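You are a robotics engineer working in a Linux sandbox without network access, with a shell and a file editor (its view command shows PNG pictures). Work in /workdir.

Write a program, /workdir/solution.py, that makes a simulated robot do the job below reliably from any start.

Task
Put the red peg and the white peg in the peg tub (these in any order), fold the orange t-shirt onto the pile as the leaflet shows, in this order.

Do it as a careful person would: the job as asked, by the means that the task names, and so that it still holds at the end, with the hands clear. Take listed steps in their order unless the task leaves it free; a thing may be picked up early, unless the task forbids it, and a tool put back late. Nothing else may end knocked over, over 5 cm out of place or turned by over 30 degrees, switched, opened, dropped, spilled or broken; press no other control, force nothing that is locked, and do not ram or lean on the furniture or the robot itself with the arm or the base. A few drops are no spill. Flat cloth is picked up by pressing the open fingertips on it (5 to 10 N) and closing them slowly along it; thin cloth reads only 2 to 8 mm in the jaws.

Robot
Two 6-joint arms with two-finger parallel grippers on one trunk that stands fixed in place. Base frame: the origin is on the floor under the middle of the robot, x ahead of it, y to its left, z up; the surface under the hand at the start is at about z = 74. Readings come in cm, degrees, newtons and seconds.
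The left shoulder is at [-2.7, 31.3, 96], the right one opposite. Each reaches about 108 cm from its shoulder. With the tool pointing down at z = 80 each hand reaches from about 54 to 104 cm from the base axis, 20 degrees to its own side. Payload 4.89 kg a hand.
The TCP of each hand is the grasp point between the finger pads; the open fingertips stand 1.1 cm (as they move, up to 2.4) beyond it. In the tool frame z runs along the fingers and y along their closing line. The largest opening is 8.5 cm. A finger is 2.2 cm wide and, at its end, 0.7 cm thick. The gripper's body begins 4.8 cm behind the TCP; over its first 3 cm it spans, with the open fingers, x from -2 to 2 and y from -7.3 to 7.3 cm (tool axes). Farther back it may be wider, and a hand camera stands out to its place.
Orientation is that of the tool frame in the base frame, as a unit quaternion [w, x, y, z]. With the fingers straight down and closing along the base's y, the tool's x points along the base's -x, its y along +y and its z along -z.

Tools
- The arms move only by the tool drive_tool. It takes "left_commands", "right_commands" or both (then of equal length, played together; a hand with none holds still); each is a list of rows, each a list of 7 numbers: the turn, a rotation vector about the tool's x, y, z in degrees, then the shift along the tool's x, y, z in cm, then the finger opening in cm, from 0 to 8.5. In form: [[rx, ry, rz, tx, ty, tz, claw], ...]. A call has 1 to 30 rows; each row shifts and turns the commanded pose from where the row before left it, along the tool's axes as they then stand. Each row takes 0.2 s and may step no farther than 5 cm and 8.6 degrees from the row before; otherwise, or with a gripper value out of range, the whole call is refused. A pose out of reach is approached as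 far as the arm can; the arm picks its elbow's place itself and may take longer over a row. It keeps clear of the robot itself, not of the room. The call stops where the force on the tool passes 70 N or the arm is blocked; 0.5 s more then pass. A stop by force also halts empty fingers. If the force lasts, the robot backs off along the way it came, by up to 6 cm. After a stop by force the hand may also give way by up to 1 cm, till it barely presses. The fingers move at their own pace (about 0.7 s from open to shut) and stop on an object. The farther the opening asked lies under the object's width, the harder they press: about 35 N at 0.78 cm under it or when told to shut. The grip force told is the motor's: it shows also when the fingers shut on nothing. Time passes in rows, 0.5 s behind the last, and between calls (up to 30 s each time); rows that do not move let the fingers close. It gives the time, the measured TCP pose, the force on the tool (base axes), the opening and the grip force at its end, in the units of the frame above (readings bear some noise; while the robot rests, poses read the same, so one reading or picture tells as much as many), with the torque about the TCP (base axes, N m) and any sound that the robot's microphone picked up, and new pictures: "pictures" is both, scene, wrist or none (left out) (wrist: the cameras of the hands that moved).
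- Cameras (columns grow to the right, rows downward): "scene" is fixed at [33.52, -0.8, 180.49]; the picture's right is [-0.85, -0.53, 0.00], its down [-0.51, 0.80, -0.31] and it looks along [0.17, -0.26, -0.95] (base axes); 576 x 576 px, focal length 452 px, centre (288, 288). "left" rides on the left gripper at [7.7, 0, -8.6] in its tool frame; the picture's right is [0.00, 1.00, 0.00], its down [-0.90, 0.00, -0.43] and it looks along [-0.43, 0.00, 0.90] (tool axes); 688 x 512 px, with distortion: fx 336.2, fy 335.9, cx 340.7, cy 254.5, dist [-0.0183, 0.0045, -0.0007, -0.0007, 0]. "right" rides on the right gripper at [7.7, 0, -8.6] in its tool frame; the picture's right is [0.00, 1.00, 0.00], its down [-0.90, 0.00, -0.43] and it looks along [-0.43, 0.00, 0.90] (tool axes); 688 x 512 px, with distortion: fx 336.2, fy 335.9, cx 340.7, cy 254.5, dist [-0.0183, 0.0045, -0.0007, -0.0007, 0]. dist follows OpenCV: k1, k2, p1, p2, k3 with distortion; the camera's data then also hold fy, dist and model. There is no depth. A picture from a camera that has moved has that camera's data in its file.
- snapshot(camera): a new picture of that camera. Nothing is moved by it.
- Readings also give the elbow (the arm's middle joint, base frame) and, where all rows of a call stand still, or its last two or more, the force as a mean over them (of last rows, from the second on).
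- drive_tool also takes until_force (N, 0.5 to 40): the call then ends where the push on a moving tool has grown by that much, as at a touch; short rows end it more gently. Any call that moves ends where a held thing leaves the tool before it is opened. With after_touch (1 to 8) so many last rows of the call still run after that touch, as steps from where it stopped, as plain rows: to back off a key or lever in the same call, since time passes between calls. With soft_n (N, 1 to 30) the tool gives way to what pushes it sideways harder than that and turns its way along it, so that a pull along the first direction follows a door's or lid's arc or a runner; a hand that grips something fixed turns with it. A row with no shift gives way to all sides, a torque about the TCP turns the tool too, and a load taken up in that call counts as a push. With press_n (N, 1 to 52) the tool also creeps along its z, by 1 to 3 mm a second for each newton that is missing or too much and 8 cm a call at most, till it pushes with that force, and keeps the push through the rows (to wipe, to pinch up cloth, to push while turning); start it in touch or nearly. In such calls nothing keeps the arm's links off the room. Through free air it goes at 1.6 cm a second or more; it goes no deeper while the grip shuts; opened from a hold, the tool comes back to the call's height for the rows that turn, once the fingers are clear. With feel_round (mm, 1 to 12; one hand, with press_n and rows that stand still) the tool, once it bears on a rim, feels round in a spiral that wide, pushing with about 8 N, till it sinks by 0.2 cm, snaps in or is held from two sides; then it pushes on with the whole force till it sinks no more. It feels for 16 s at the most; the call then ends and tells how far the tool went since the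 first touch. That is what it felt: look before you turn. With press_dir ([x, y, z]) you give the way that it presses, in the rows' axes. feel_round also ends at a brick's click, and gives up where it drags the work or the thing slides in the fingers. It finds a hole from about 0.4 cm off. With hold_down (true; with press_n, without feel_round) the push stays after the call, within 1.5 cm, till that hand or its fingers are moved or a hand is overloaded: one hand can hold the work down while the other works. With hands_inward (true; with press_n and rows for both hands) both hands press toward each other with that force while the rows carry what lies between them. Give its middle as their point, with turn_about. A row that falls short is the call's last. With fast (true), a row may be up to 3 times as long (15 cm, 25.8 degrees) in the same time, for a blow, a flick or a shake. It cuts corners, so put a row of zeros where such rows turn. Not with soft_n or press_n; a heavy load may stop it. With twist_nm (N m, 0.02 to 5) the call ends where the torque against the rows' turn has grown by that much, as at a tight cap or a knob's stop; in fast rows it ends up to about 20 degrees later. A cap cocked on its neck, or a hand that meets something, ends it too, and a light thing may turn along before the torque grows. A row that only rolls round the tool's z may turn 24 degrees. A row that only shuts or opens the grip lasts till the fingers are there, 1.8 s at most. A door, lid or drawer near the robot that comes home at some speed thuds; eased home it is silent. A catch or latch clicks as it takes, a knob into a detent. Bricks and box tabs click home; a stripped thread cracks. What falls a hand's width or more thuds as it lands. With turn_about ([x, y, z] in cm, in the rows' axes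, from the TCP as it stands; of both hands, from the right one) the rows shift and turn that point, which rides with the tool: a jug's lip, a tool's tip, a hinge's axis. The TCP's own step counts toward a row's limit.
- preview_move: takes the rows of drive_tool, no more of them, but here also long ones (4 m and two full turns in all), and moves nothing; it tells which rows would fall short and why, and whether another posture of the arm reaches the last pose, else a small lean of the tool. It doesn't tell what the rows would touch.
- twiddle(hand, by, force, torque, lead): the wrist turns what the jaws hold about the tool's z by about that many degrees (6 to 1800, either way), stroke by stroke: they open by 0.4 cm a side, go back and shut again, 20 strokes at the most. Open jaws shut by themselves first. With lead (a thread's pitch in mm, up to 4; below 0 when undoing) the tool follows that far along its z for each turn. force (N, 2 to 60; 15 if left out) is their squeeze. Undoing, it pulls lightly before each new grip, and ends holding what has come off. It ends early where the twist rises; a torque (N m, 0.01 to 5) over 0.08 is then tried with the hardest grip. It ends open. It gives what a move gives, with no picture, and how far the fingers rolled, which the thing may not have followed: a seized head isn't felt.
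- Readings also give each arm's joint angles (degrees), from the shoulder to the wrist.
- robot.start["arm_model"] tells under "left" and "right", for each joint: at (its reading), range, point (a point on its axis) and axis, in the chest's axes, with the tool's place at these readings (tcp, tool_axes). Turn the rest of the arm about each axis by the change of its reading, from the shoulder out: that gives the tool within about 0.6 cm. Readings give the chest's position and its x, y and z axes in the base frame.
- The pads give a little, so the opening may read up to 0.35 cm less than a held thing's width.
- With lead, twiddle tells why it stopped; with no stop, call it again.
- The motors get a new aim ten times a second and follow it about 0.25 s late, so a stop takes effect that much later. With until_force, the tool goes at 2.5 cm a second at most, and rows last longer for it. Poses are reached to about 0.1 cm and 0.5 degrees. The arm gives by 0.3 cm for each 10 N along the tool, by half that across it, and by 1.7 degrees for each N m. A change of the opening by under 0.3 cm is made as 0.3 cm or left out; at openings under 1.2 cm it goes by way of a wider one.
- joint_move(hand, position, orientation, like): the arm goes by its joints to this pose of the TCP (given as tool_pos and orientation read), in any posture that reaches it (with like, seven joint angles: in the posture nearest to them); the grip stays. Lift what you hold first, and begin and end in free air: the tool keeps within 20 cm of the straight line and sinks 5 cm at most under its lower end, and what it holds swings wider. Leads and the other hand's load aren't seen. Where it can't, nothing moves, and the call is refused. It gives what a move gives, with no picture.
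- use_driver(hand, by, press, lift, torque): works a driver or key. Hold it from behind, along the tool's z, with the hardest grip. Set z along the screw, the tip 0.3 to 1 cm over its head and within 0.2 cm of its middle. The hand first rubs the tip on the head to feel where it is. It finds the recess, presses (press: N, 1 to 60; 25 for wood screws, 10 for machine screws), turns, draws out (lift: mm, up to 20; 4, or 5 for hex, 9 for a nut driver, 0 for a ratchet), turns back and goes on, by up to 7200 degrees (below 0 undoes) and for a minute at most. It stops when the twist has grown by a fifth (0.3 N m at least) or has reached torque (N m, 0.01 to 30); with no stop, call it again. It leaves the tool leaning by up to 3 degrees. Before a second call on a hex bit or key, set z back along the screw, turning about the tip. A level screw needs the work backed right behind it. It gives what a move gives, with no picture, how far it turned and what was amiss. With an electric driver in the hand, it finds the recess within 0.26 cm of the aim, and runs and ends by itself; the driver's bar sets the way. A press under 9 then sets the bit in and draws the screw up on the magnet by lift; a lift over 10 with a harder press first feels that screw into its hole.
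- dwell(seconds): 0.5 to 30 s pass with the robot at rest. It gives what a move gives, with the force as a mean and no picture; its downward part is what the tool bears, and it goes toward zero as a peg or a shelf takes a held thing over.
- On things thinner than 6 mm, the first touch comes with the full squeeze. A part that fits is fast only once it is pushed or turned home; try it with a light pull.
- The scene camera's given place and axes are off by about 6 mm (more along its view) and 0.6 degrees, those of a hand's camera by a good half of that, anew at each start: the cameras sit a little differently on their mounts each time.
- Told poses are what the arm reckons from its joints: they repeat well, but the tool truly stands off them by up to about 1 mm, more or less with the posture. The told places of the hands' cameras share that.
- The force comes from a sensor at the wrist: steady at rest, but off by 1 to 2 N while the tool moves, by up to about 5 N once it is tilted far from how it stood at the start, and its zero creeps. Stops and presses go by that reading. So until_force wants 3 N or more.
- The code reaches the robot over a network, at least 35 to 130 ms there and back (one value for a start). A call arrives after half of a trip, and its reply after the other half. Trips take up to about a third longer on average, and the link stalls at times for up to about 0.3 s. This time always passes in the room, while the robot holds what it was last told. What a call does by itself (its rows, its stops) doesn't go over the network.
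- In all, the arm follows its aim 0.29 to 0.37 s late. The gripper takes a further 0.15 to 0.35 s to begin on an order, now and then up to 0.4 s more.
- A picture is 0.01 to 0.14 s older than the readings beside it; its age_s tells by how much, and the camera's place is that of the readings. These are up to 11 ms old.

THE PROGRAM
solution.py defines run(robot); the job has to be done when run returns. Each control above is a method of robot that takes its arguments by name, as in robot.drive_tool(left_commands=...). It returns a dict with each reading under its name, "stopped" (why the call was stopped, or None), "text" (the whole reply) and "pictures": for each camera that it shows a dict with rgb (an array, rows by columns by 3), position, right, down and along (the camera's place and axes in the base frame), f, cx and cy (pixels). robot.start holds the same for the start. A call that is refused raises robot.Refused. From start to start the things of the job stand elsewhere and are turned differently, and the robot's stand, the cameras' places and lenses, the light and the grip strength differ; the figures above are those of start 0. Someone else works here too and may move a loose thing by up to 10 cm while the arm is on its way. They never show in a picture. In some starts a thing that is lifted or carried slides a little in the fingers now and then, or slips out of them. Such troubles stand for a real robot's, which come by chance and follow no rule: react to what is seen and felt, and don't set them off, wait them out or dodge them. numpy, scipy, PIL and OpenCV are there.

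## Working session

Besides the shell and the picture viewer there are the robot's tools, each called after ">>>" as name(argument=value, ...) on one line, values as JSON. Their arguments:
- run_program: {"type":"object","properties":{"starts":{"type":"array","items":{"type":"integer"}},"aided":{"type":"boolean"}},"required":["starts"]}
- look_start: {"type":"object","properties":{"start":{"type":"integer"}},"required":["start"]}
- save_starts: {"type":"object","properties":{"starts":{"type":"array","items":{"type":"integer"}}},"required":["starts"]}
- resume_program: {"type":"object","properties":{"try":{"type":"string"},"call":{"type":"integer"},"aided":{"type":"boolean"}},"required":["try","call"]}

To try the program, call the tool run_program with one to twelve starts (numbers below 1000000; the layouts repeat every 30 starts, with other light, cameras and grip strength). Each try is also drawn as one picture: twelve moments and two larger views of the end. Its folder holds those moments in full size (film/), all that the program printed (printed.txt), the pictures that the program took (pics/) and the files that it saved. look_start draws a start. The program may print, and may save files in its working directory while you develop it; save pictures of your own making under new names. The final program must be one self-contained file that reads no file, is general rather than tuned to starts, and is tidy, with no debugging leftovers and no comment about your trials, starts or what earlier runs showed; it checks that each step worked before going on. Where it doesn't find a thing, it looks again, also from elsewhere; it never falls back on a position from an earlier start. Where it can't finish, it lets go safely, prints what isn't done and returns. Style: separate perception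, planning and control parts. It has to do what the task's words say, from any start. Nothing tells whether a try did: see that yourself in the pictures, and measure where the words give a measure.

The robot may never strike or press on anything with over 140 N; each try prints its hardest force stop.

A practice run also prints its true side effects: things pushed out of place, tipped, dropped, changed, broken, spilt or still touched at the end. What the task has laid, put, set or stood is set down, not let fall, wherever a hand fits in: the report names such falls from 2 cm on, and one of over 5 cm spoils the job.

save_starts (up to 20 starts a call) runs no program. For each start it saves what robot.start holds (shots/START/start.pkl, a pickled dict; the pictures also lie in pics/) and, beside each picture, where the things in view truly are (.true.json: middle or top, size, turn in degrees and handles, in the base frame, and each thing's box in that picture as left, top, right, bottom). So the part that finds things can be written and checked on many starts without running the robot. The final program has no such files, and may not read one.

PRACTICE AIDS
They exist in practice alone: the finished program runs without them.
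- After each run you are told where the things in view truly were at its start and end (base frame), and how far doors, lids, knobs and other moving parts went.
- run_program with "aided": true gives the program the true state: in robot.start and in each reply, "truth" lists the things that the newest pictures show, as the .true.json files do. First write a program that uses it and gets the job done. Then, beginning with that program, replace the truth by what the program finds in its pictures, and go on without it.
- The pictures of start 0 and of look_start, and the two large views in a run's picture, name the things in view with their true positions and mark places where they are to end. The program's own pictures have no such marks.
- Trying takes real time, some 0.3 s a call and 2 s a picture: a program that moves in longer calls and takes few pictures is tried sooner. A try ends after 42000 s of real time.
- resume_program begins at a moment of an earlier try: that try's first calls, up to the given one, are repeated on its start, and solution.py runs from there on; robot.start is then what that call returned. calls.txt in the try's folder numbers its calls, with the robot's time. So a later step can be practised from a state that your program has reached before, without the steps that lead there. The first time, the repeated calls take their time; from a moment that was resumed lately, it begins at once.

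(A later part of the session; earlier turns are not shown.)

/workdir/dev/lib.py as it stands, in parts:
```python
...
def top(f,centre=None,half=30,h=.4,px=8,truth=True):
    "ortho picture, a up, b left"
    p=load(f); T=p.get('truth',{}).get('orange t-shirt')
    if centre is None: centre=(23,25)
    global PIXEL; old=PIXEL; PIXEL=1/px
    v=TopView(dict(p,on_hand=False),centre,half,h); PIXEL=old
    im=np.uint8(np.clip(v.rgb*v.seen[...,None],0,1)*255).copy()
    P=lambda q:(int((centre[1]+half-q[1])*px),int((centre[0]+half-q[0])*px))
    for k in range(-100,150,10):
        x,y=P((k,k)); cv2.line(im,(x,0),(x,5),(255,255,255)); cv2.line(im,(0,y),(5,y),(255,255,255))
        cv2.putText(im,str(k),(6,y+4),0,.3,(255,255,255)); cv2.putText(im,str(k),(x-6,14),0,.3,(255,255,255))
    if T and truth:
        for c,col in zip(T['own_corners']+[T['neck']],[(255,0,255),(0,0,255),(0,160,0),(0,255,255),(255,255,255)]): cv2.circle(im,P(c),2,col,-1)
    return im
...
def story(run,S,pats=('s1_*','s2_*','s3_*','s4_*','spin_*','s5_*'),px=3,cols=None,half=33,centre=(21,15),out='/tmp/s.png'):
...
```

View /tmp/s.png

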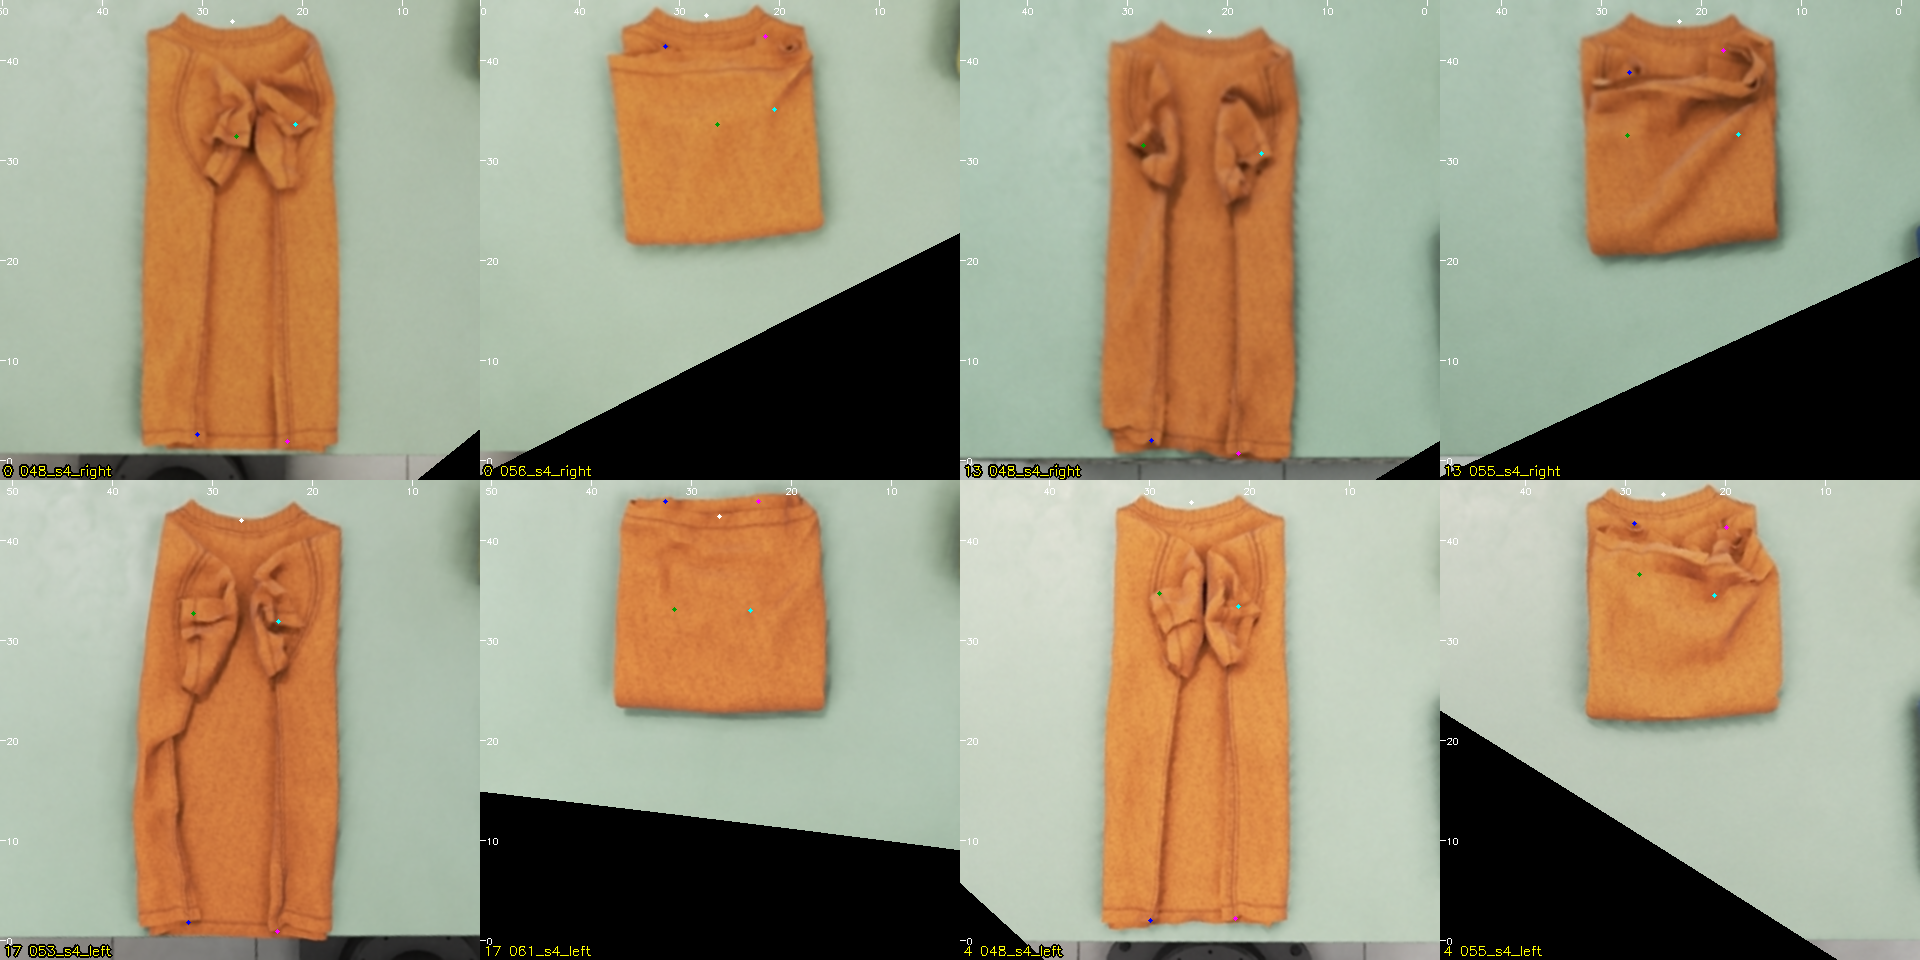

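```bash
cd /workdir; for s in 4 13 12 10 1 29 25 2; do echo "== $s $(grep LAYOUT runs/010_start$s/log.txt | sed 's/.*frame/frame/')"; grep -A22 -m1 "plan s2" runs/010_start$s/log.txt | grep -v picture | cut -c1-290 | sed "s/'corners'/c/; s/'own_corners'/own/; s/'lies_open': [0-9.]*,//; s/   truth//" | grep -v "s2x[01]"; done
```

```text
== 4 frame 0.0 arms [[-25.5, 64.3], [-25.5, -19.7]]
   plan s2 2.5 cost 0.5 pen 0 {'l': [12.3, 37.7, 175.0], 'r': [10.1, 12.2, 175.0]} 1.8s
  t=125.0 real=1339 n=18   l:[12.4, 37.8, 6.7, -94.9, 0.2, -0.0] w=2.21 F=[0.6, 0.0, 0.7] r:[10.1, 12.1, 6.5, 84.9, -0.1, -0.1] w=2.21 F=[0.3, 0.0, 0.2]
  t=126.1 real=1351 n=2   l:[12.2, 37.7, 0.7, -94.9, 0.0, 0.3] w=2.21 F=[0.0, -0.1, 1.4] r:[10.1, 12.1, 0.7, 85.3, 0.1, -0.1] w=2.21 F=[0.3, -0.1, 0.7]
  t=133.8 real=1616 n=5 {'press_n': 7}  l:[12.3, 37.7, 0.2, -95.0, 0.4, 0.2] w=0.26 F=[-0.2, -0.6, 7.6] r:[10.2, 12.2, 0.3, 85.2, 0.3, -0.2] w=0.32 F=[-0.6, 0.5, 6.0]
  t=137.3 real=1716 n=13   l:[12.2, 39.4, 43.7, -89.8, -0.4, -0.1] w=0.26 F=[0.0, -1.0, -0.2] r:[12.0, 11.3, 43.7, 89.7, -0.3, 0.2] w=0.29 F=[-0.1, 0.7, -0.8]
  t=140.0 real=1775 n=10   l:[0.1, 39.3, 43.9, -89.9, -0.0, 0.2] w=0.26 F=[0.9, -1.0, 0.0] r:[-0.0, 11.3, 44.0, 90.2, 0.0, -0.2] w=0.29 F=[0.1, 0.7, -0.6]
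  t=142.1 real=1821 n=7 {'fast': True}  l:[17.0, 39.1, 13.1, -89.9, 0.0, -0.2] w=0.26 F=[0.3, -0.7, 0.4] r:[17.1, 11.3, 13.1, 90.2, 0.2, 0.0] w=0.32 F=[0.0, 0.7, -0.6]
  t=144.0 real=1872 n=6   l:[3.3, 39.4, 1.2, -90.4, -0.1, -0.2] w=0.26 F=[0.7, -0.3, 0.4] r:[3.3, 11.4, 1.1, 90.2, 0.2, 0.0] w=0.29 F=[0.4, 0.6, 0.1]
 s2x2 {'centre': [24.3, 25.0, 0.5], c: [[38.8, 7.3, 1.2], [38.0, 44.2, 1.2], [2.0, 40.5, 0.9], [3.2, 9.3, 1.5]], 'top_z': 77.4, own: [[3.3, 10.4, 0.9], [2.5, 40.8, 1.6], [33.4, 42.0, 0.8], [33.1, 9.6, 1.0]],  'neck': [43.7, 25.2, 0.2]}
 s2x2 {'centre': [24.3, 25.0, 0.5], c: [[38.8, 7.3, 1.2], [38.0, 44.2, 1.2], [2.0, 40.5, 0.9], [3.2, 9.3, 1.5]], 'top_z': 77.4, own: [[3.3, 10.4, 0.9], [2.6, 40.8, 1.6], [33.4, 42.0, 0.8], [33.1, 9.6, 1.0]],  'neck': [43.7, 25.2, 0.2]}
  t=145.8 real=1918 n=2   l:[3.3, 39.4, 1.2, -90.4, -0.1, -0.2] w=3.65 F=[0.8, 0.5, 0.5] r:[3.4, 11.4, 1.1, 89.7, 0.0, 0.2] w=3.58 F=[0.2, 0.4, -0.5]
  t=146.9 real=1940 n=2   l:[3.3, 39.4, 8.2, -90.4, -0.1, -0.2] w=3.65 F=[0.5, -0.1, -0.7] r:[3.3, 11.4, 8.2, 89.7, 0.1, 0.1] w=3.58 F=[0.2, -0.4, -0.8]
  t=151.8 real=1954 n=18   l:[10.8, 34.4, 61.8, -39.0, 6.0, -4.8] w=8.48 F=[0.6, -0.6, 0.1] r:[14.6, -53.1, 38.0, -39.8, -0.2, 0.2] w=3.58 F=[0.6, 0.5, -0.9]
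== 13 frame 0.0 arms [[-49.7, 67.0], [-49.7, -17.0]]
   plan s2 2.5 cost 11.9 pen 0 {'l': [12.2, 37.5, 178.7], 'r': [11.6, 11.4, 178.7]} 1.7s
  t=121.8 real=1385 n=18   l:[12.0, 37.6, 6.6, -91.1, 0.0, 0.2] w=2.24 F=[0.5, -0.1, 0.0] r:[11.9, 11.1, 6.8, 88.7, -0.0, -0.3] w=2.24 F=[-0.1, -0.6, 0.2]
  t=122.9 real=1398 n=2   l:[12.2, 37.6, 0.7, -91.6, 0.0, 0.2] w=2.24 F=[0.2, 0.8, 0.4] r:[11.6, 11.5, 0.7, 88.5, 0.5, -0.0] w=2.24 F=[-0.1, -0.3, 0.8]
  t=130.3 real=1694 n=5 {'press_n': 7}  l:[12.3, 37.6, 0.2, -91.6, 0.5, -0.0] w=0.41 F=[-0.4, 0.1, 7.7] r:[11.7, 11.5, 0.3, 88.5, 0.4, -0.1] w=0.37 F=[-1.0, -0.3, 7.1]
  t=134.0 real=1807 n=13   l:[12.3, 37.8, 43.6, -89.7, -0.5, -0.0] w=0.41 F=[0.5, -0.4, -0.8] r:[12.0, 9.7, 43.6, 90.0, -0.3, 0.3] w=0.37 F=[-0.1, 0.5, -0.6]
  t=136.8 real=1868 n=10   l:[0.0, 37.9, 44.0, -90.2, 19.0, -0.5] w=0.37 F=[-0.6, -1.1, 0.3] r:[0.1, 9.8, 44.0, 90.2, 18.9, -0.8] w=0.37 F=[-0.1, 0.4, -0.2]
  t=139.2 real=1927 n=7 {'fast': True}  l:[17.0, 38.1, 13.0, -90.2, 19.2, 2.4] w=0.37 F=[0.6, -1.0, 0.3] r:[17.1, 9.9, 13.2, 89.8, 19.2, -2.8] w=0.37 F=[-0.1, 0.3, 0.2]
  t=141.2 real=1981 n=6   l:[3.3, 37.8, 1.3, -89.8, 9.2, 6.1] w=0.37 F=[0.4, -0.4, 0.4] r:[3.4, 9.8, 1.2, 90.0, 9.3, -6.1] w=0.37 F=[-0.1, 0.4, 0.8]
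 s2x2 {'centre': [23.1, 22.7, 0.6], c: [[35.9, 4.5, 0.4], [37.9, 40.0, 0.9], [3.1, 39.8, 2.3], [3.5, 6.8, 1.2]], 'top_z': 77.8, own: [[3.5, 6.8, 1.2], [3.3, 39.9, 1.3], [31.2, 40.0, 0.1], [30.3, 7.5, 0.8]],  'neck': [42.9, 21.9, 0.2]}
 s2x2 {'centre': [23.1, 22.7, 0.6], c: [[35.9, 4.5, 0.4], [37.9, 40.0, 0.9], [3.1, 39.8, 2.3], [3.5, 6.8, 1.2]], 'top_z': 77.8, own: [[3.5, 6.8, 1.2], [3.3, 39.9, 1.3], [31.2, 40.0, 0.1], [30.3, 7.5, 0.8]],  'neck': [42.9, 21.9, 0.2]}
  t=143.2 real=2030 n=2   l:[3.3, 37.7, 1.3, -89.8, 9.3, 5.6] w=3.57 F=[0.8, -0.1, 0.0] r:[3.4, 9.8, 1.1, 90.0, 9.2, -6.2] w=3.64 F=[-0.2, -0.4, 0.7]
  t=144.4 real=2047 n=2   l:[3.3, 37.8, 8.2, -89.8, 9.4, 5.5] w=3.57 F=[0.3, 0.1, -0.6] r:[3.4, 9.8, 8.1, 90.0, 9.3, -6.1] w=3.64 F=[-0.7, -0.7, -0.2]
  t=149.3 real=2061 n=18   l:[-9.9, 100.4, 38.2, 39.9, -0.3, 0.1] w=3.57 F=[0.4, -0.3, -0.7] r:[2.3, 12.3, 58.9, 29.5, 13.7, 8.0] w=8.53 F=[0.6, -0.7, -0.3]
== 12 frame -0.5 arms [[-44.2, 44.6], [-43.4, -39.4]]
   plan s2 2.5 cost 12.7 pen 0 {'l': [9.9, 38.8, 177.5], 'r': [8.7, 12.3, 177.5]} 3.5s
  t=125.1 real=1374 n=24   l:[9.8, 38.9, 6.7, -92.7, -0.0, -0.2] w=2.21 F=[-0.1, 0.0, 0.2] r:[9.1, 12.2, 6.6, 87.1, -0.2, -0.1] w=2.21 F=[1.0, -0.3, 0.1]
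  t=126.4 real=1387 n=2   l:[10.0, 38.8, 0.7, -92.3, 0.1, 0.4] w=2.21 F=[-0.3, 0.1, 0.0] r:[8.8, 12.3, 0.7, 87.6, -0.1, -0.1] w=2.21 F=[1.0, 0.5, 0.6]
  t=134.6 real=1657 n=5 {'press_n': 7}  l:[10.1, 38.8, 0.2, -92.3, 0.5, 0.5] w=0.19 F=[0.9, 0.3, 7.0] r:[8.8, 12.3, 0.3, 87.6, 0.2, -0.2] w=0.24 F=[1.4, -0.5, 7.5]
  t=138.3 real=1752 n=13   l:[12.3, 39.2, 43.7, -90.0, -0.5, -0.3] w=0.19 F=[-0.4, 0.1, -0.5] r:[12.0, 10.9, 43.6, 90.0, 7.8, 7.6] w=0.19 F=[1.0, 0.5, -0.3]
  t=141.1 real=1799 n=10   l:[-0.0, 39.0, 44.0, -89.8, -0.0, 0.3] w=0.19 F=[0.3, -0.2, -0.3] r:[0.0, 11.0, 44.0, 89.8, 14.6, 16.8] w=0.19 F=[0.9, 0.3, -0.3]
  t=143.6 real=1849 n=7 {'fast': True}  l:[17.0, 38.8, 13.1, -90.3, 0.2, -0.3] w=0.19 F=[0.1, -0.2, -0.1] r:[17.0, 11.0, 13.0, 90.2, 17.4, 14.0] w=0.19 F=[0.4, -0.3, 0.0]
  t=145.6 real=1892 n=6   l:[3.2, 39.0, 1.2, -89.8, -0.1, 0.2] w=0.19 F=[0.3, 0.1, -0.3] r:[3.2, 10.9, 1.2, 90.2, 6.9, 8.0] w=0.19 F=[0.8, -0.1, 0.1]
 s2x2 {'centre': [23.7, 25.1, 0.7], c: [[38.2, 42.9, 0.8], [2.6, 40.4, 1.1], [2.1, 9.6, 1.2], [36.5, 7.9, 0.6]], 'top_z': 77.4, own: [[2.1, 9.6, 1.2], [2.6, 40.4, 1.1], [31.6, 42.0, 0.7], [30.5, 9.9, 0.7]],  'neck': [43.0, 24.7, 0.2]}
 s2x2 {'centre': [23.7, 25.1, 0.7], c: [[38.2, 42.9, 0.8], [2.6, 40.4, 1.1], [2.1, 9.6, 1.2], [36.5, 7.9, 0.6]], 'top_z': 77.4, own: [[2.1, 9.6, 1.2], [2.6, 40.4, 1.1], [31.6, 42.0, 0.7], [30.5, 9.9, 0.7]],  'neck': [43.0, 24.7, 0.2]}
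  t=147.6 real=1928 n=2   l:[3.2, 39.0, 1.2, -89.9, -0.2, 0.1] w=3.6 F=[0.5, 0.2, 0.0] r:[3.2, 10.9, 1.2, 90.2, 6.9, 8.0] w=3.6 F=[0.4, 0.1, 0.4]
  t=148.8 real=1933 n=2   l:[3.2, 39.0, 8.2, -89.8, -0.2, 0.2] w=3.6 F=[-0.3, 0.2, 0.0] r:[3.2, 10.9, 8.3, 90.2, 6.9, 8.0] w=3.6 F=[0.4, -0.3, -0.1]
  t=155.1 real=1952 n=24   l:[8.2, 29.3, 61.8, -16.6, 7.9, -2.5] w=8.51 F=[0.1, -0.2, -0.3] r:[-3.4, -72.5, 37.9, -39.6, 0.2, 0.4] w=3.6 F=[0.5, 0.3, -0.2]
== 10 frame 0.0 arms [[-54.6, 48.4], [-54.6, -35.6]]
   plan s2 2.5 cost 20.3 pen 10 {'l': [11.9, 37.0, 181.0], 'r': [12.4, 10.7, 181.0]} 6.0s
  t=117.0 real=1211 n=24   l:[11.7, 37.2, 6.7, -88.9, -0.1, 0.1] w=2.21 F=[0.3, 0.0, -0.4] r:[11.9, 10.9, 6.8, 91.5, -0.5, -0.0] w=2.23 F=[-0.4, 0.1, 0.8]
  t=118.0 real=1225 n=2   l:[11.9, 37.0, 0.8, -88.9, -0.1, 0.1] w=2.21 F=[-0.1, -0.3, -0.1] r:[12.4, 10.7, 0.7, 90.8, 0.3, 0.3] w=2.23 F=[-0.7, 0.5, 0.4]
  t=125.3 real=1468 n=5 {'press_n': 7}  l:[12.0, 37.0, 0.2, -89.2, 0.2, 0.0] w=0.19 F=[-1.7, 0.0, 8.5] r:[12.4, 10.7, 0.3, 90.8, 0.6, -0.1] w=0.36 F=[-0.3, -0.3, 6.0]
  t=128.7 real=1578 n=13   l:[2.1, 38.7, 43.6, -89.8, -0.3, 0.3] w=0.19 F=[-0.1, -0.5, -1.3] r:[2.2, 10.6, 43.6, 89.8, 8.2, 7.2] w=0.31 F=[-0.1, 1.5, -1.4]
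  t=131.3 real=1631 n=10   l:[-10.0, 38.8, 44.0, -89.8, 0.1, 0.1] w=0.19 F=[-0.1, -1.2, -1.0] r:[-10.0, 10.8, 44.1, 90.2, 14.9, 15.9] w=0.31 F=[-0.2, 2.1, -0.7]
  t=134.5 real=1697 n=7 {'fast': True}  l:[7.0, 38.6, 13.1, -90.3, 0.1, -0.4] w=0.19 F=[0.1, -0.7, -0.6] r:[7.2, 10.8, 13.1, 90.2, 18.0, 13.1] w=0.31 F=[-0.1, 1.7, -0.7]
  t=137.0 real=1764 n=5   l:[3.3, 38.9, 1.2, -89.8, 0.2, 0.0] w=0.19 F=[-0.1, -0.9, 0.0] r:[3.2, 10.9, 1.1, 90.2, 8.7, 6.9] w=0.29 F=[0.1, 0.9, 0.6]
 s2x2 {'centre': [13.9, 22.2, 1.0], c: [[25.5, 7.1, 1.9], [26.7, 38.1, 0.4], [1.4, 37.6, 1.4], [2.8, 7.9, 1.5]], 'top_z': 78.5, own: [[1.7, 9.1, 0.4], [2.9, 36.8, 0.9], [20.1, 36.7, 0.6], [19.1, 7.3, 0.5]],  'neck': [29.0, 20.5, 0.2]}
 s2x2 {'centre': [13.9, 22.2, 1.0], c: [[25.5, 7.1, 1.9], [26.7, 38.1, 0.4], [1.4, 37.6, 1.4], [2.8, 7.9, 1.5]], 'top_z': 78.5, own: [[1.7, 9.1, 0.4], [2.9, 36.8, 0.9], [20.1, 36.7, 0.6], [19.1, 7.3, 0.5]],  'neck': [29.0, 20.5, 0.2]}
  t=138.8 real=1802 n=2   l:[3.3, 38.9, 1.2, -89.8, 0.1, -0.1] w=3.6 F=[-0.3, -0.2, -0.1] r:[3.2, 10.9, 1.1, 90.2, 8.1, 7.2] w=3.6 F=[-0.3, 0.4, -0.3]
  t=139.8 real=1821 n=2   l:[3.3, 38.9, 8.2, -89.8, -0.0, 0.2] w=3.6 F=[-0.4, 0.5, -0.4] r:[3.2, 10.8, 8.1, 90.2, 8.1, 7.2] w=3.6 F=[0.3, 0.6, -1.2]
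  t=145.3 real=1856 n=21   l:[0.2, 31.6, 58.9, -16.8, 15.1, -4.4] w=8.52 F=[-1.5, -0.2, -1.1] r:[-15.3, -68.8, 38.2, -40.2, 0.5, -0.1] w=3.6 F=[-0.4, 0.9, -0.5]
== 1 frame -45.0 arms [[-56.1, -16.6], [3.3, -76.0]]
   plan s2 2.5 cost 43.7 pen 10 {'l': [9.2, 41.3, 169.4], 'r': [4.0, 13.5, 169.4]} 4.5s
  t=138.0 real=1531 n=29   l:[9.2, 41.4, 6.7, 79.4, 0.8, 4.0] w=2.2 F=[-0.1, 0.2, 0.4] r:[4.3, 13.5, 6.3, 79.1, 1.3, 7.6] w=2.24 F=[-0.2, -0.4, 0.8]
  t=139.3 real=1547 n=2   l:[9.2, 41.3, 0.7, 79.4, 0.8, 4.0] w=2.2 F=[-0.2, 0.4, -0.1] r:[4.0, 13.5, 0.6, 79.2, 1.8, 8.0] w=2.24 F=[-0.2, -0.3, 0.8]
  t=146.7 real=1774 n=5 {'press_n': 7}  l:[9.2, 41.4, 0.2, 79.3, 0.9, 4.1] w=0.28 F=[-1.3, 0.6, 6.6] r:[4.1, 13.7, 0.2, 79.1, 1.7, 7.8] w=0.24 F=[-0.2, -1.3, 7.1]
  t=150.3 real=1871 n=13   l:[2.1, 37.3, 43.6, 90.0, 7.7, 7.6] w=0.28 F=[-0.2, 0.2, -0.6] r:[2.0, 9.2, 43.7, 90.0, -0.3, 21.8] w=0.24 F=[0.1, -0.2, 1.9]
  t=153.9 real=1941 n=10   l:[-10.0, 37.3, 43.9, 89.7, 21.6, 25.0] w=0.28 F=[-1.1, -0.7, -0.1] r:[-10.0, 9.3, 44.0, 90.2, -3.8, 22.0] w=0.24 F=[0.4, -0.6, 1.8]
  t=157.1 real=2013 n=7 {'fast': True}  l:[7.2, 37.3, 13.0, 90.5, 25.0, 21.5] w=0.28 F=[-1.6, -0.2, 0.3] r:[7.3, 9.3, 13.1, 89.8, 1.2, 22.0] w=0.24 F=[0.0, -0.6, 1.8]
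  t=159.6 real=2076 n=5   l:[1.7, 37.4, 1.2, 89.8, 7.9, 7.4] w=0.24 F=[-0.8, -0.7, 0.3] r:[1.7, 9.2, 1.2, 90.1, 0.1, 11.0] w=0.24 F=[-0.3, -0.7, 1.4]
 s2x2 {'centre': [17.4, 22.2, 0.8], c: [[29.6, 4.2, 0.8], [31.6, 37.6, 0.4], [1.7, 37.8, 0.8], [0.7, 7.1, 1.5]], 'top_z': 77.6, own: [[0.7, 7.1, 1.5], [1.7, 37.8, 0.8], [23.4, 36.7, 0.1], [24.3, 6.7, 0.1]],  'neck': [35.1, 22.2, 0.2]}
 s2x2 {'centre': [17.4, 22.2, 0.8], c: [[29.6, 4.2, 0.8], [31.6, 37.6, 0.4], [1.7, 37.8, 0.8], [0.7, 7.1, 1.5]], 'top_z': 77.6, own: [[0.7, 7.1, 1.5], [1.7, 37.8, 0.8], [23.4, 36.7, 0.1], [24.3, 6.7, 0.1]],  'neck': [35.1, 22.2, 0.2]}
  t=161.6 real=2126 n=2   l:[1.7, 37.4, 1.2, 89.8, 7.9, 7.4] w=3.64 F=[-0.6, -0.7, 0.1] r:[1.7, 9.2, 1.2, 90.1, 0.1, 11.0] w=3.64 F=[-0.5, -0.9, 1.4]
  t=162.7 real=2152 n=2   l:[1.6, 37.4, 8.2, 89.7, 7.8, 7.4] w=3.64 F=[-0.1, -0.5, -0.3] r:[1.7, 9.2, 8.3, 90.1, 0.1, 11.0] w=3.64 F=[0.2, -0.6, 0.4]
  t=169.4 real=2174 n=27   l:[0.2, 12.6, 58.9, 27.8, 14.5, 7.5] w=8.53 F=[-0.2, -0.2, -0.3] r:[55.4, -71.4, 38.0, 5.2, -0.4, 0.2] w=3.64 F=[-0.7, -0.5, 0.2]
== 29 frame -45.5 arms [[-55.8, -9.8], [4.1, -68.7]]
   plan s2 2.5 cost 29.4 pen 10 {'l': [11.1, 37.2, 176.1], 'r': [9.3, 11.1, 176.1]} 6.1s
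  t=123.2 real=1141 n=25   l:[11.3, 37.5, 6.9, 86.1, 0.2, 0.2] w=2.23 F=[0.2, 0.2, -0.2] r:[8.8, 10.8, 6.5, 86.5, 0.2, -0.3] w=2.2 F=[0.3, -0.1, 0.0]
  t=124.6 real=1159 n=3   l:[11.1, 37.2, 0.7, 86.1, 0.2, 0.1] w=2.23 F=[0.1, 0.3, 0.3] r:[9.3, 11.1, 0.8, 86.5, 0.2, 0.2] w=2.2 F=[-0.3, 0.0, 0.1]
  t=131.9 real=1421 n=5 {'press_n': 7}  l:[11.1, 37.2, 0.3, 86.2, 0.4, 0.1] w=0.4 F=[-0.5, -1.0, 6.9] r:[9.3, 11.2, 0.3, 86.0, 0.2, 0.5] w=0.2 F=[-0.5, -0.5, 7.2]
  t=135.6 real=1539 n=13   l:[2.2, 38.0, 43.7, 89.9, -2.2, 10.8] w=0.36 F=[-0.7, -0.4, -1.3] r:[2.2, 10.2, 43.7, 90.0, -0.5, 10.9] w=0.2 F=[0.4, 0.3, -0.4]
  t=138.3 real=1612 n=10   l:[-10.0, 38.0, 43.9, 90.2, 12.0, 26.6] w=0.36 F=[-0.4, -0.8, -2.4] r:[-10.0, 10.0, 44.0, 90.1, -2.3, 10.8] w=0.2 F=[0.7, 0.1, -0.4]
  t=140.8 real=1678 n=7 {'fast': True}  l:[7.0, 37.9, 13.1, 89.8, 16.4, 24.0] w=0.36 F=[0.4, -1.1, -2.2] r:[7.2, 10.0, 13.1, 89.9, 0.5, 10.9] w=0.2 F=[0.3, -0.1, -0.2]
  t=142.6 real=1727 n=5   l:[1.9, 38.1, 1.2, 90.1, 6.6, 17.8] w=0.36 F=[0.1, -0.6, -0.6] r:[1.8, 10.1, 1.2, 90.3, -0.0, 10.9] w=0.2 F=[0.1, 0.2, 0.4]
 s2x2 {'centre': [16.6, 24.9, 0.7], c: [[29.5, 8.1, 0.6], [29.0, 43.6, 0.7], [1.8, 40.3, 2.3], [1.7, 8.3, 1.3]], 'top_z': 77.5, own: [[1.8, 9.6, 1.1], [1.8, 40.3, 2.3], [23.6, 40.0, 0.6], [23.1, 8.7, 1.1]],  'neck': [35.1, 26.1, 0.2]}
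 s2x2 {'centre': [16.6, 24.9, 0.7], c: [[29.5, 8.1, 0.6], [29.0, 43.6, 0.7], [1.8, 40.3, 2.3], [1.7, 8.3, 1.3]], 'top_z': 77.5, own: [[1.8, 9.6, 1.1], [1.8, 40.3, 2.3], [23.6, 40.0, 0.6], [23.1, 8.7, 1.1]],  'neck': [35.1, 26.1, 0.2]}
  t=144.4 real=1785 n=2   l:[1.9, 38.1, 1.1, 90.1, 6.6, 17.8] w=3.56 F=[0.2, 0.2, -0.8] r:[1.8, 10.1, 1.1, 90.3, -0.0, 10.9] w=3.6 F=[-0.5, -0.3, 0.1]
  t=145.6 real=1814 n=2   l:[1.8, 38.1, 8.1, 90.1, 6.6, 17.8] w=3.56 F=[0.5, 0.0, -1.2] r:[1.8, 10.1, 8.1, 90.3, -0.0, 10.9] w=3.6 F=[-0.3, -0.2, -0.2]
  t=152.2 real=1839 n=26   l:[-0.2, 14.6, 58.9, 23.9, 14.5, 6.7] w=8.51 F=[0.6, -0.3, -1.7] r:[55.9, -63.8, 37.9, 5.5, -0.4, 0.1] w=3.6 F=[-0.1, 0.2, -0.3]
== 25 frame -45.0 arms [[-65.5, -16.0], [-6.1, -75.4]]
   plan s2 2.5 cost 72.2 pen 10 {'l': [-1.6, 34.9, 178.4], 'r': [-2.3, 10.1, 178.4]} 4.4s
  t=167.3 real=1818 n=26   l:[-1.8, 35.0, 6.7, 88.6, 0.2, 0.1] w=2.15 F=[-0.1, 0.1, 0.4] r:[-2.7, 10.0, 6.8, 88.3, -0.4, -0.3] w=2.18 F=[1.0, -0.3, 0.4]
  t=168.4 real=1824 n=2   l:[-1.6, 34.9, 0.7, 88.7, -0.2, -0.3] w=2.15 F=[-0.1, 0.0, 0.4] r:[-2.3, 10.1, 0.7, 88.8, -0.1, 0.0] w=2.18 F=[1.4, -0.6, 0.3]
  t=171.0 real=1852 n=5 {'press_n': 7}  l:[-1.6, 34.9, -0.6, 88.7, -0.2, -0.3] w=0.0 F=[-0.1, 0.0, 0.2] r:[-2.3, 10.1, -0.4, 88.8, 0.0, 0.1] w=0.0 F=[0.3, -0.2, -0.1]
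  t=172.2 real=1860 n=1   l:[-1.6, 34.9, 0.6, 88.1, 0.2, 0.1] w=0.0 F=[-0.3, 0.0, -0.3] r:[-2.4, 10.0, 0.7, 88.3, 0.0, 0.1] w=0.0 F=[0.2, 0.1, 0.5]
 s2x2 {'centre': [13.0, 22.5, 0.1], c: [[21.5, 0.5, 1.5], [20.1, 46.0, 0.5], [-1.5, 37.7, -6.2], [0.1, 7.3, -0.9]], 'top_z': 77.1, own: [[0.3, 8.8, -7.3], [-0.4, 38.1, -6.4], [19.4, 44.8, 0.1], [20.2, 2.3, 1.4]],  'neck': [11.4, 22.6, 0.6]}
 s2x2 {'centre': [13.0, 22.5, 0.1], c: [[21.5, 0.5, 1.5], [20.1, 46.0, 0.5], [-1.5, 37.7, -6.2], [0.1, 7.3, -0.9]], 'top_z': 77.1, own: [[0.3, 8.8, -7.3], [-0.4, 38.1, -6.4], [19.4, 44.8, 0.1], [20.2, 2.3, 1.4]],  'neck': [11.4, 22.6, 0.6]}
  t=174.2 real=1872 n=2   l:[-1.6, 34.9, 0.7, 88.1, 0.2, 0.1] w=3.59 F=[-0.3, 0.3, -0.2] r:[-2.4, 10.1, 0.7, 88.3, 0.0, 0.1] w=3.59 F=[0.1, -0.4, 0.1]
  t=175.3 real=1878 n=2   l:[-1.7, 34.9, 7.6, 88.1, 0.2, 0.2] w=3.59 F=[-0.6, -0.1, 0.4] r:[-2.4, 10.0, 7.7, 88.3, 0.0, 0.1] w=3.59 F=[0.3, -0.7, 0.1]
laying the shirt flat: the fingers did not get the cloth
  t=181.8 real=1896 n=26   l:[-3.4, 11.0, 53.6, 23.8, 21.6, 9.5] w=8.5 F=[-0.5, 0.0, -0.8] r:[45.6, -70.9, 38.0, 5.2, 0.1, 0.2] w=3.59 F=[0.3, 0.5, -0.2]
 s2 {'centre': [13.0, 22.5, 0.1], c: [[21.5, 0.5, 1.5], [20.1, 46.0, 0.5], [-1.5, 37.7, -6.2], [0.1, 7.3, -0.9]], 'top_z': 77.1, own: [[0.3, 8.8, -7.3], [-0.4, 38.1, -6.4], [19.4, 44.8, 0.1], [20.2, 2.3, 1.4]],  'neck': [11.4, 22.6, 0.6]}
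== 2 frame -45.0 arms [[-61.1, -27.0], [-1.7, -86.3]]
   plan s2 2.5 cost 107.5 pen 10 {'l': [0.5, 36.5, 176.4], 'r': [-1.1, 11.3, 176.4]} 3.2s
  t=136.6 real=1368 n=29   l:[0.5, 36.7, 6.9, 86.7, 0.6, 4.2] w=2.2 F=[0.6, 0.3, 0.6] r:[-1.4, 11.3, 7.0, 86.5, 1.1, 20.2] w=2.24 F=[0.4, -0.3, 0.6]
  t=137.9 real=1381 n=3   l:[0.5, 36.5, 0.7, 86.2, 0.4, 3.9] w=2.2 F=[0.6, 0.3, 1.1] r:[-1.0, 11.3, 0.6, 86.5, 1.5, 19.8] w=2.24 F=[0.2, 0.3, 0.9]
  t=145.6 real=1644 n=5 {'press_n': 7}  l:[0.5, 36.6, 0.2, 86.1, 0.2, 4.4] w=0.04 F=[0.0, 0.0, 7.0] r:[-1.0, 13.0, -3.7, 86.5, 1.7, 20.0] w=0.0 F=[-4.0, 2.1, 6.8]
  t=147.1 real=1698 n=2   l:[0.4, 36.5, 0.4, 86.6, 0.0, 3.6] w=0.04 F=[0.4, 0.6, 0.9] r:[-1.0, 11.3, 0.4, 86.4, 1.0, 19.9] w=0.0 F=[0.4, 0.2, 0.2]
 s2x2 {'centre': [11.0, 22.6, 0.5], c: [[17.4, -0.9, 1.5], [19.5, 44.3, 0.9], [-1.6, 38.0, -0.1], [-0.6, 8.6, -0.9]], 'top_z': 78.3, own: [[0.4, 11.4, -9.2], [1.5, 36.5, 0.1], [18.8, 43.3, 1.2], [16.6, 0.8, 1.8]],  'neck': [8.5, 22.3, 1.0]}
 s2x2 {'centre': [11.0, 22.6, 0.5], c: [[17.4, -0.9, 1.5], [19.5, 44.3, 0.9], [-1.6, 38.0, -0.1], [-0.6, 8.6, -0.9]], 'top_z': 78.3, own: [[0.3, 11.5, -9.2], [1.5, 36.5, 0.1], [18.8, 43.3, 1.2], [16.6, 0.8, 1.8]],  'neck': [8.5, 22.3, 1.0]}
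  t=149.0 real=1749 n=2   l:[0.4, 36.5, 0.4, 86.6, 0.0, 3.6] w=3.64 F=[0.5, 0.4, 0.4] r:[-1.0, 11.3, 0.4, 86.4, 1.0, 19.9] w=3.6 F=[0.0, 0.1, 0.0]
  t=150.1 real=1778 n=2   l:[0.3, 36.4, 7.3, 86.6, 0.0, 3.6] w=3.64 F=[0.3, 0.8, -0.2] r:[-1.1, 11.3, 7.3, 86.4, 1.0, 19.8] w=3.6 F=[0.3, 0.2, 0.1]
laying the shirt flat: the fingers did not get the cloth
  t=158.1 real=1820 n=29   l:[-5.1, 6.7, 53.7, 30.7, 20.9, 12.0] w=8.52 F=[0.6, 0.5, -0.1] r:[49.9, -81.9, 37.9, 4.8, -0.0, 0.1] w=3.6 F=[-0.2, 0.0, 0.4]
 s2 {'centre': [11.0, 22.6, 0.5], c: [[17.4, -0.9, 1.5], [19.5, 44.3, 0.9], [-1.0, 38.2, 0.0], [-0.5, 8.7, -0.9]], 'top_z': 78.3, own: [[0.4, 11.6, -9.2], [2.3, 36.5, 0.2], [18.8, 43.3, 1.2], [16.6, 0.8, 1.8]],  'neck': [8.5, 22.3, 0.9]}
```

```bash
cd /workdir; cat > /tmp/a.py <<'E'
from lib import *
story(10,[10,12,1,29,25,2],pats=('s1_*','s2_*'),px=4.6,cols=6,centre=(18,22))
E
dev/py /tmp/a.py
```

```text
(no output)
```

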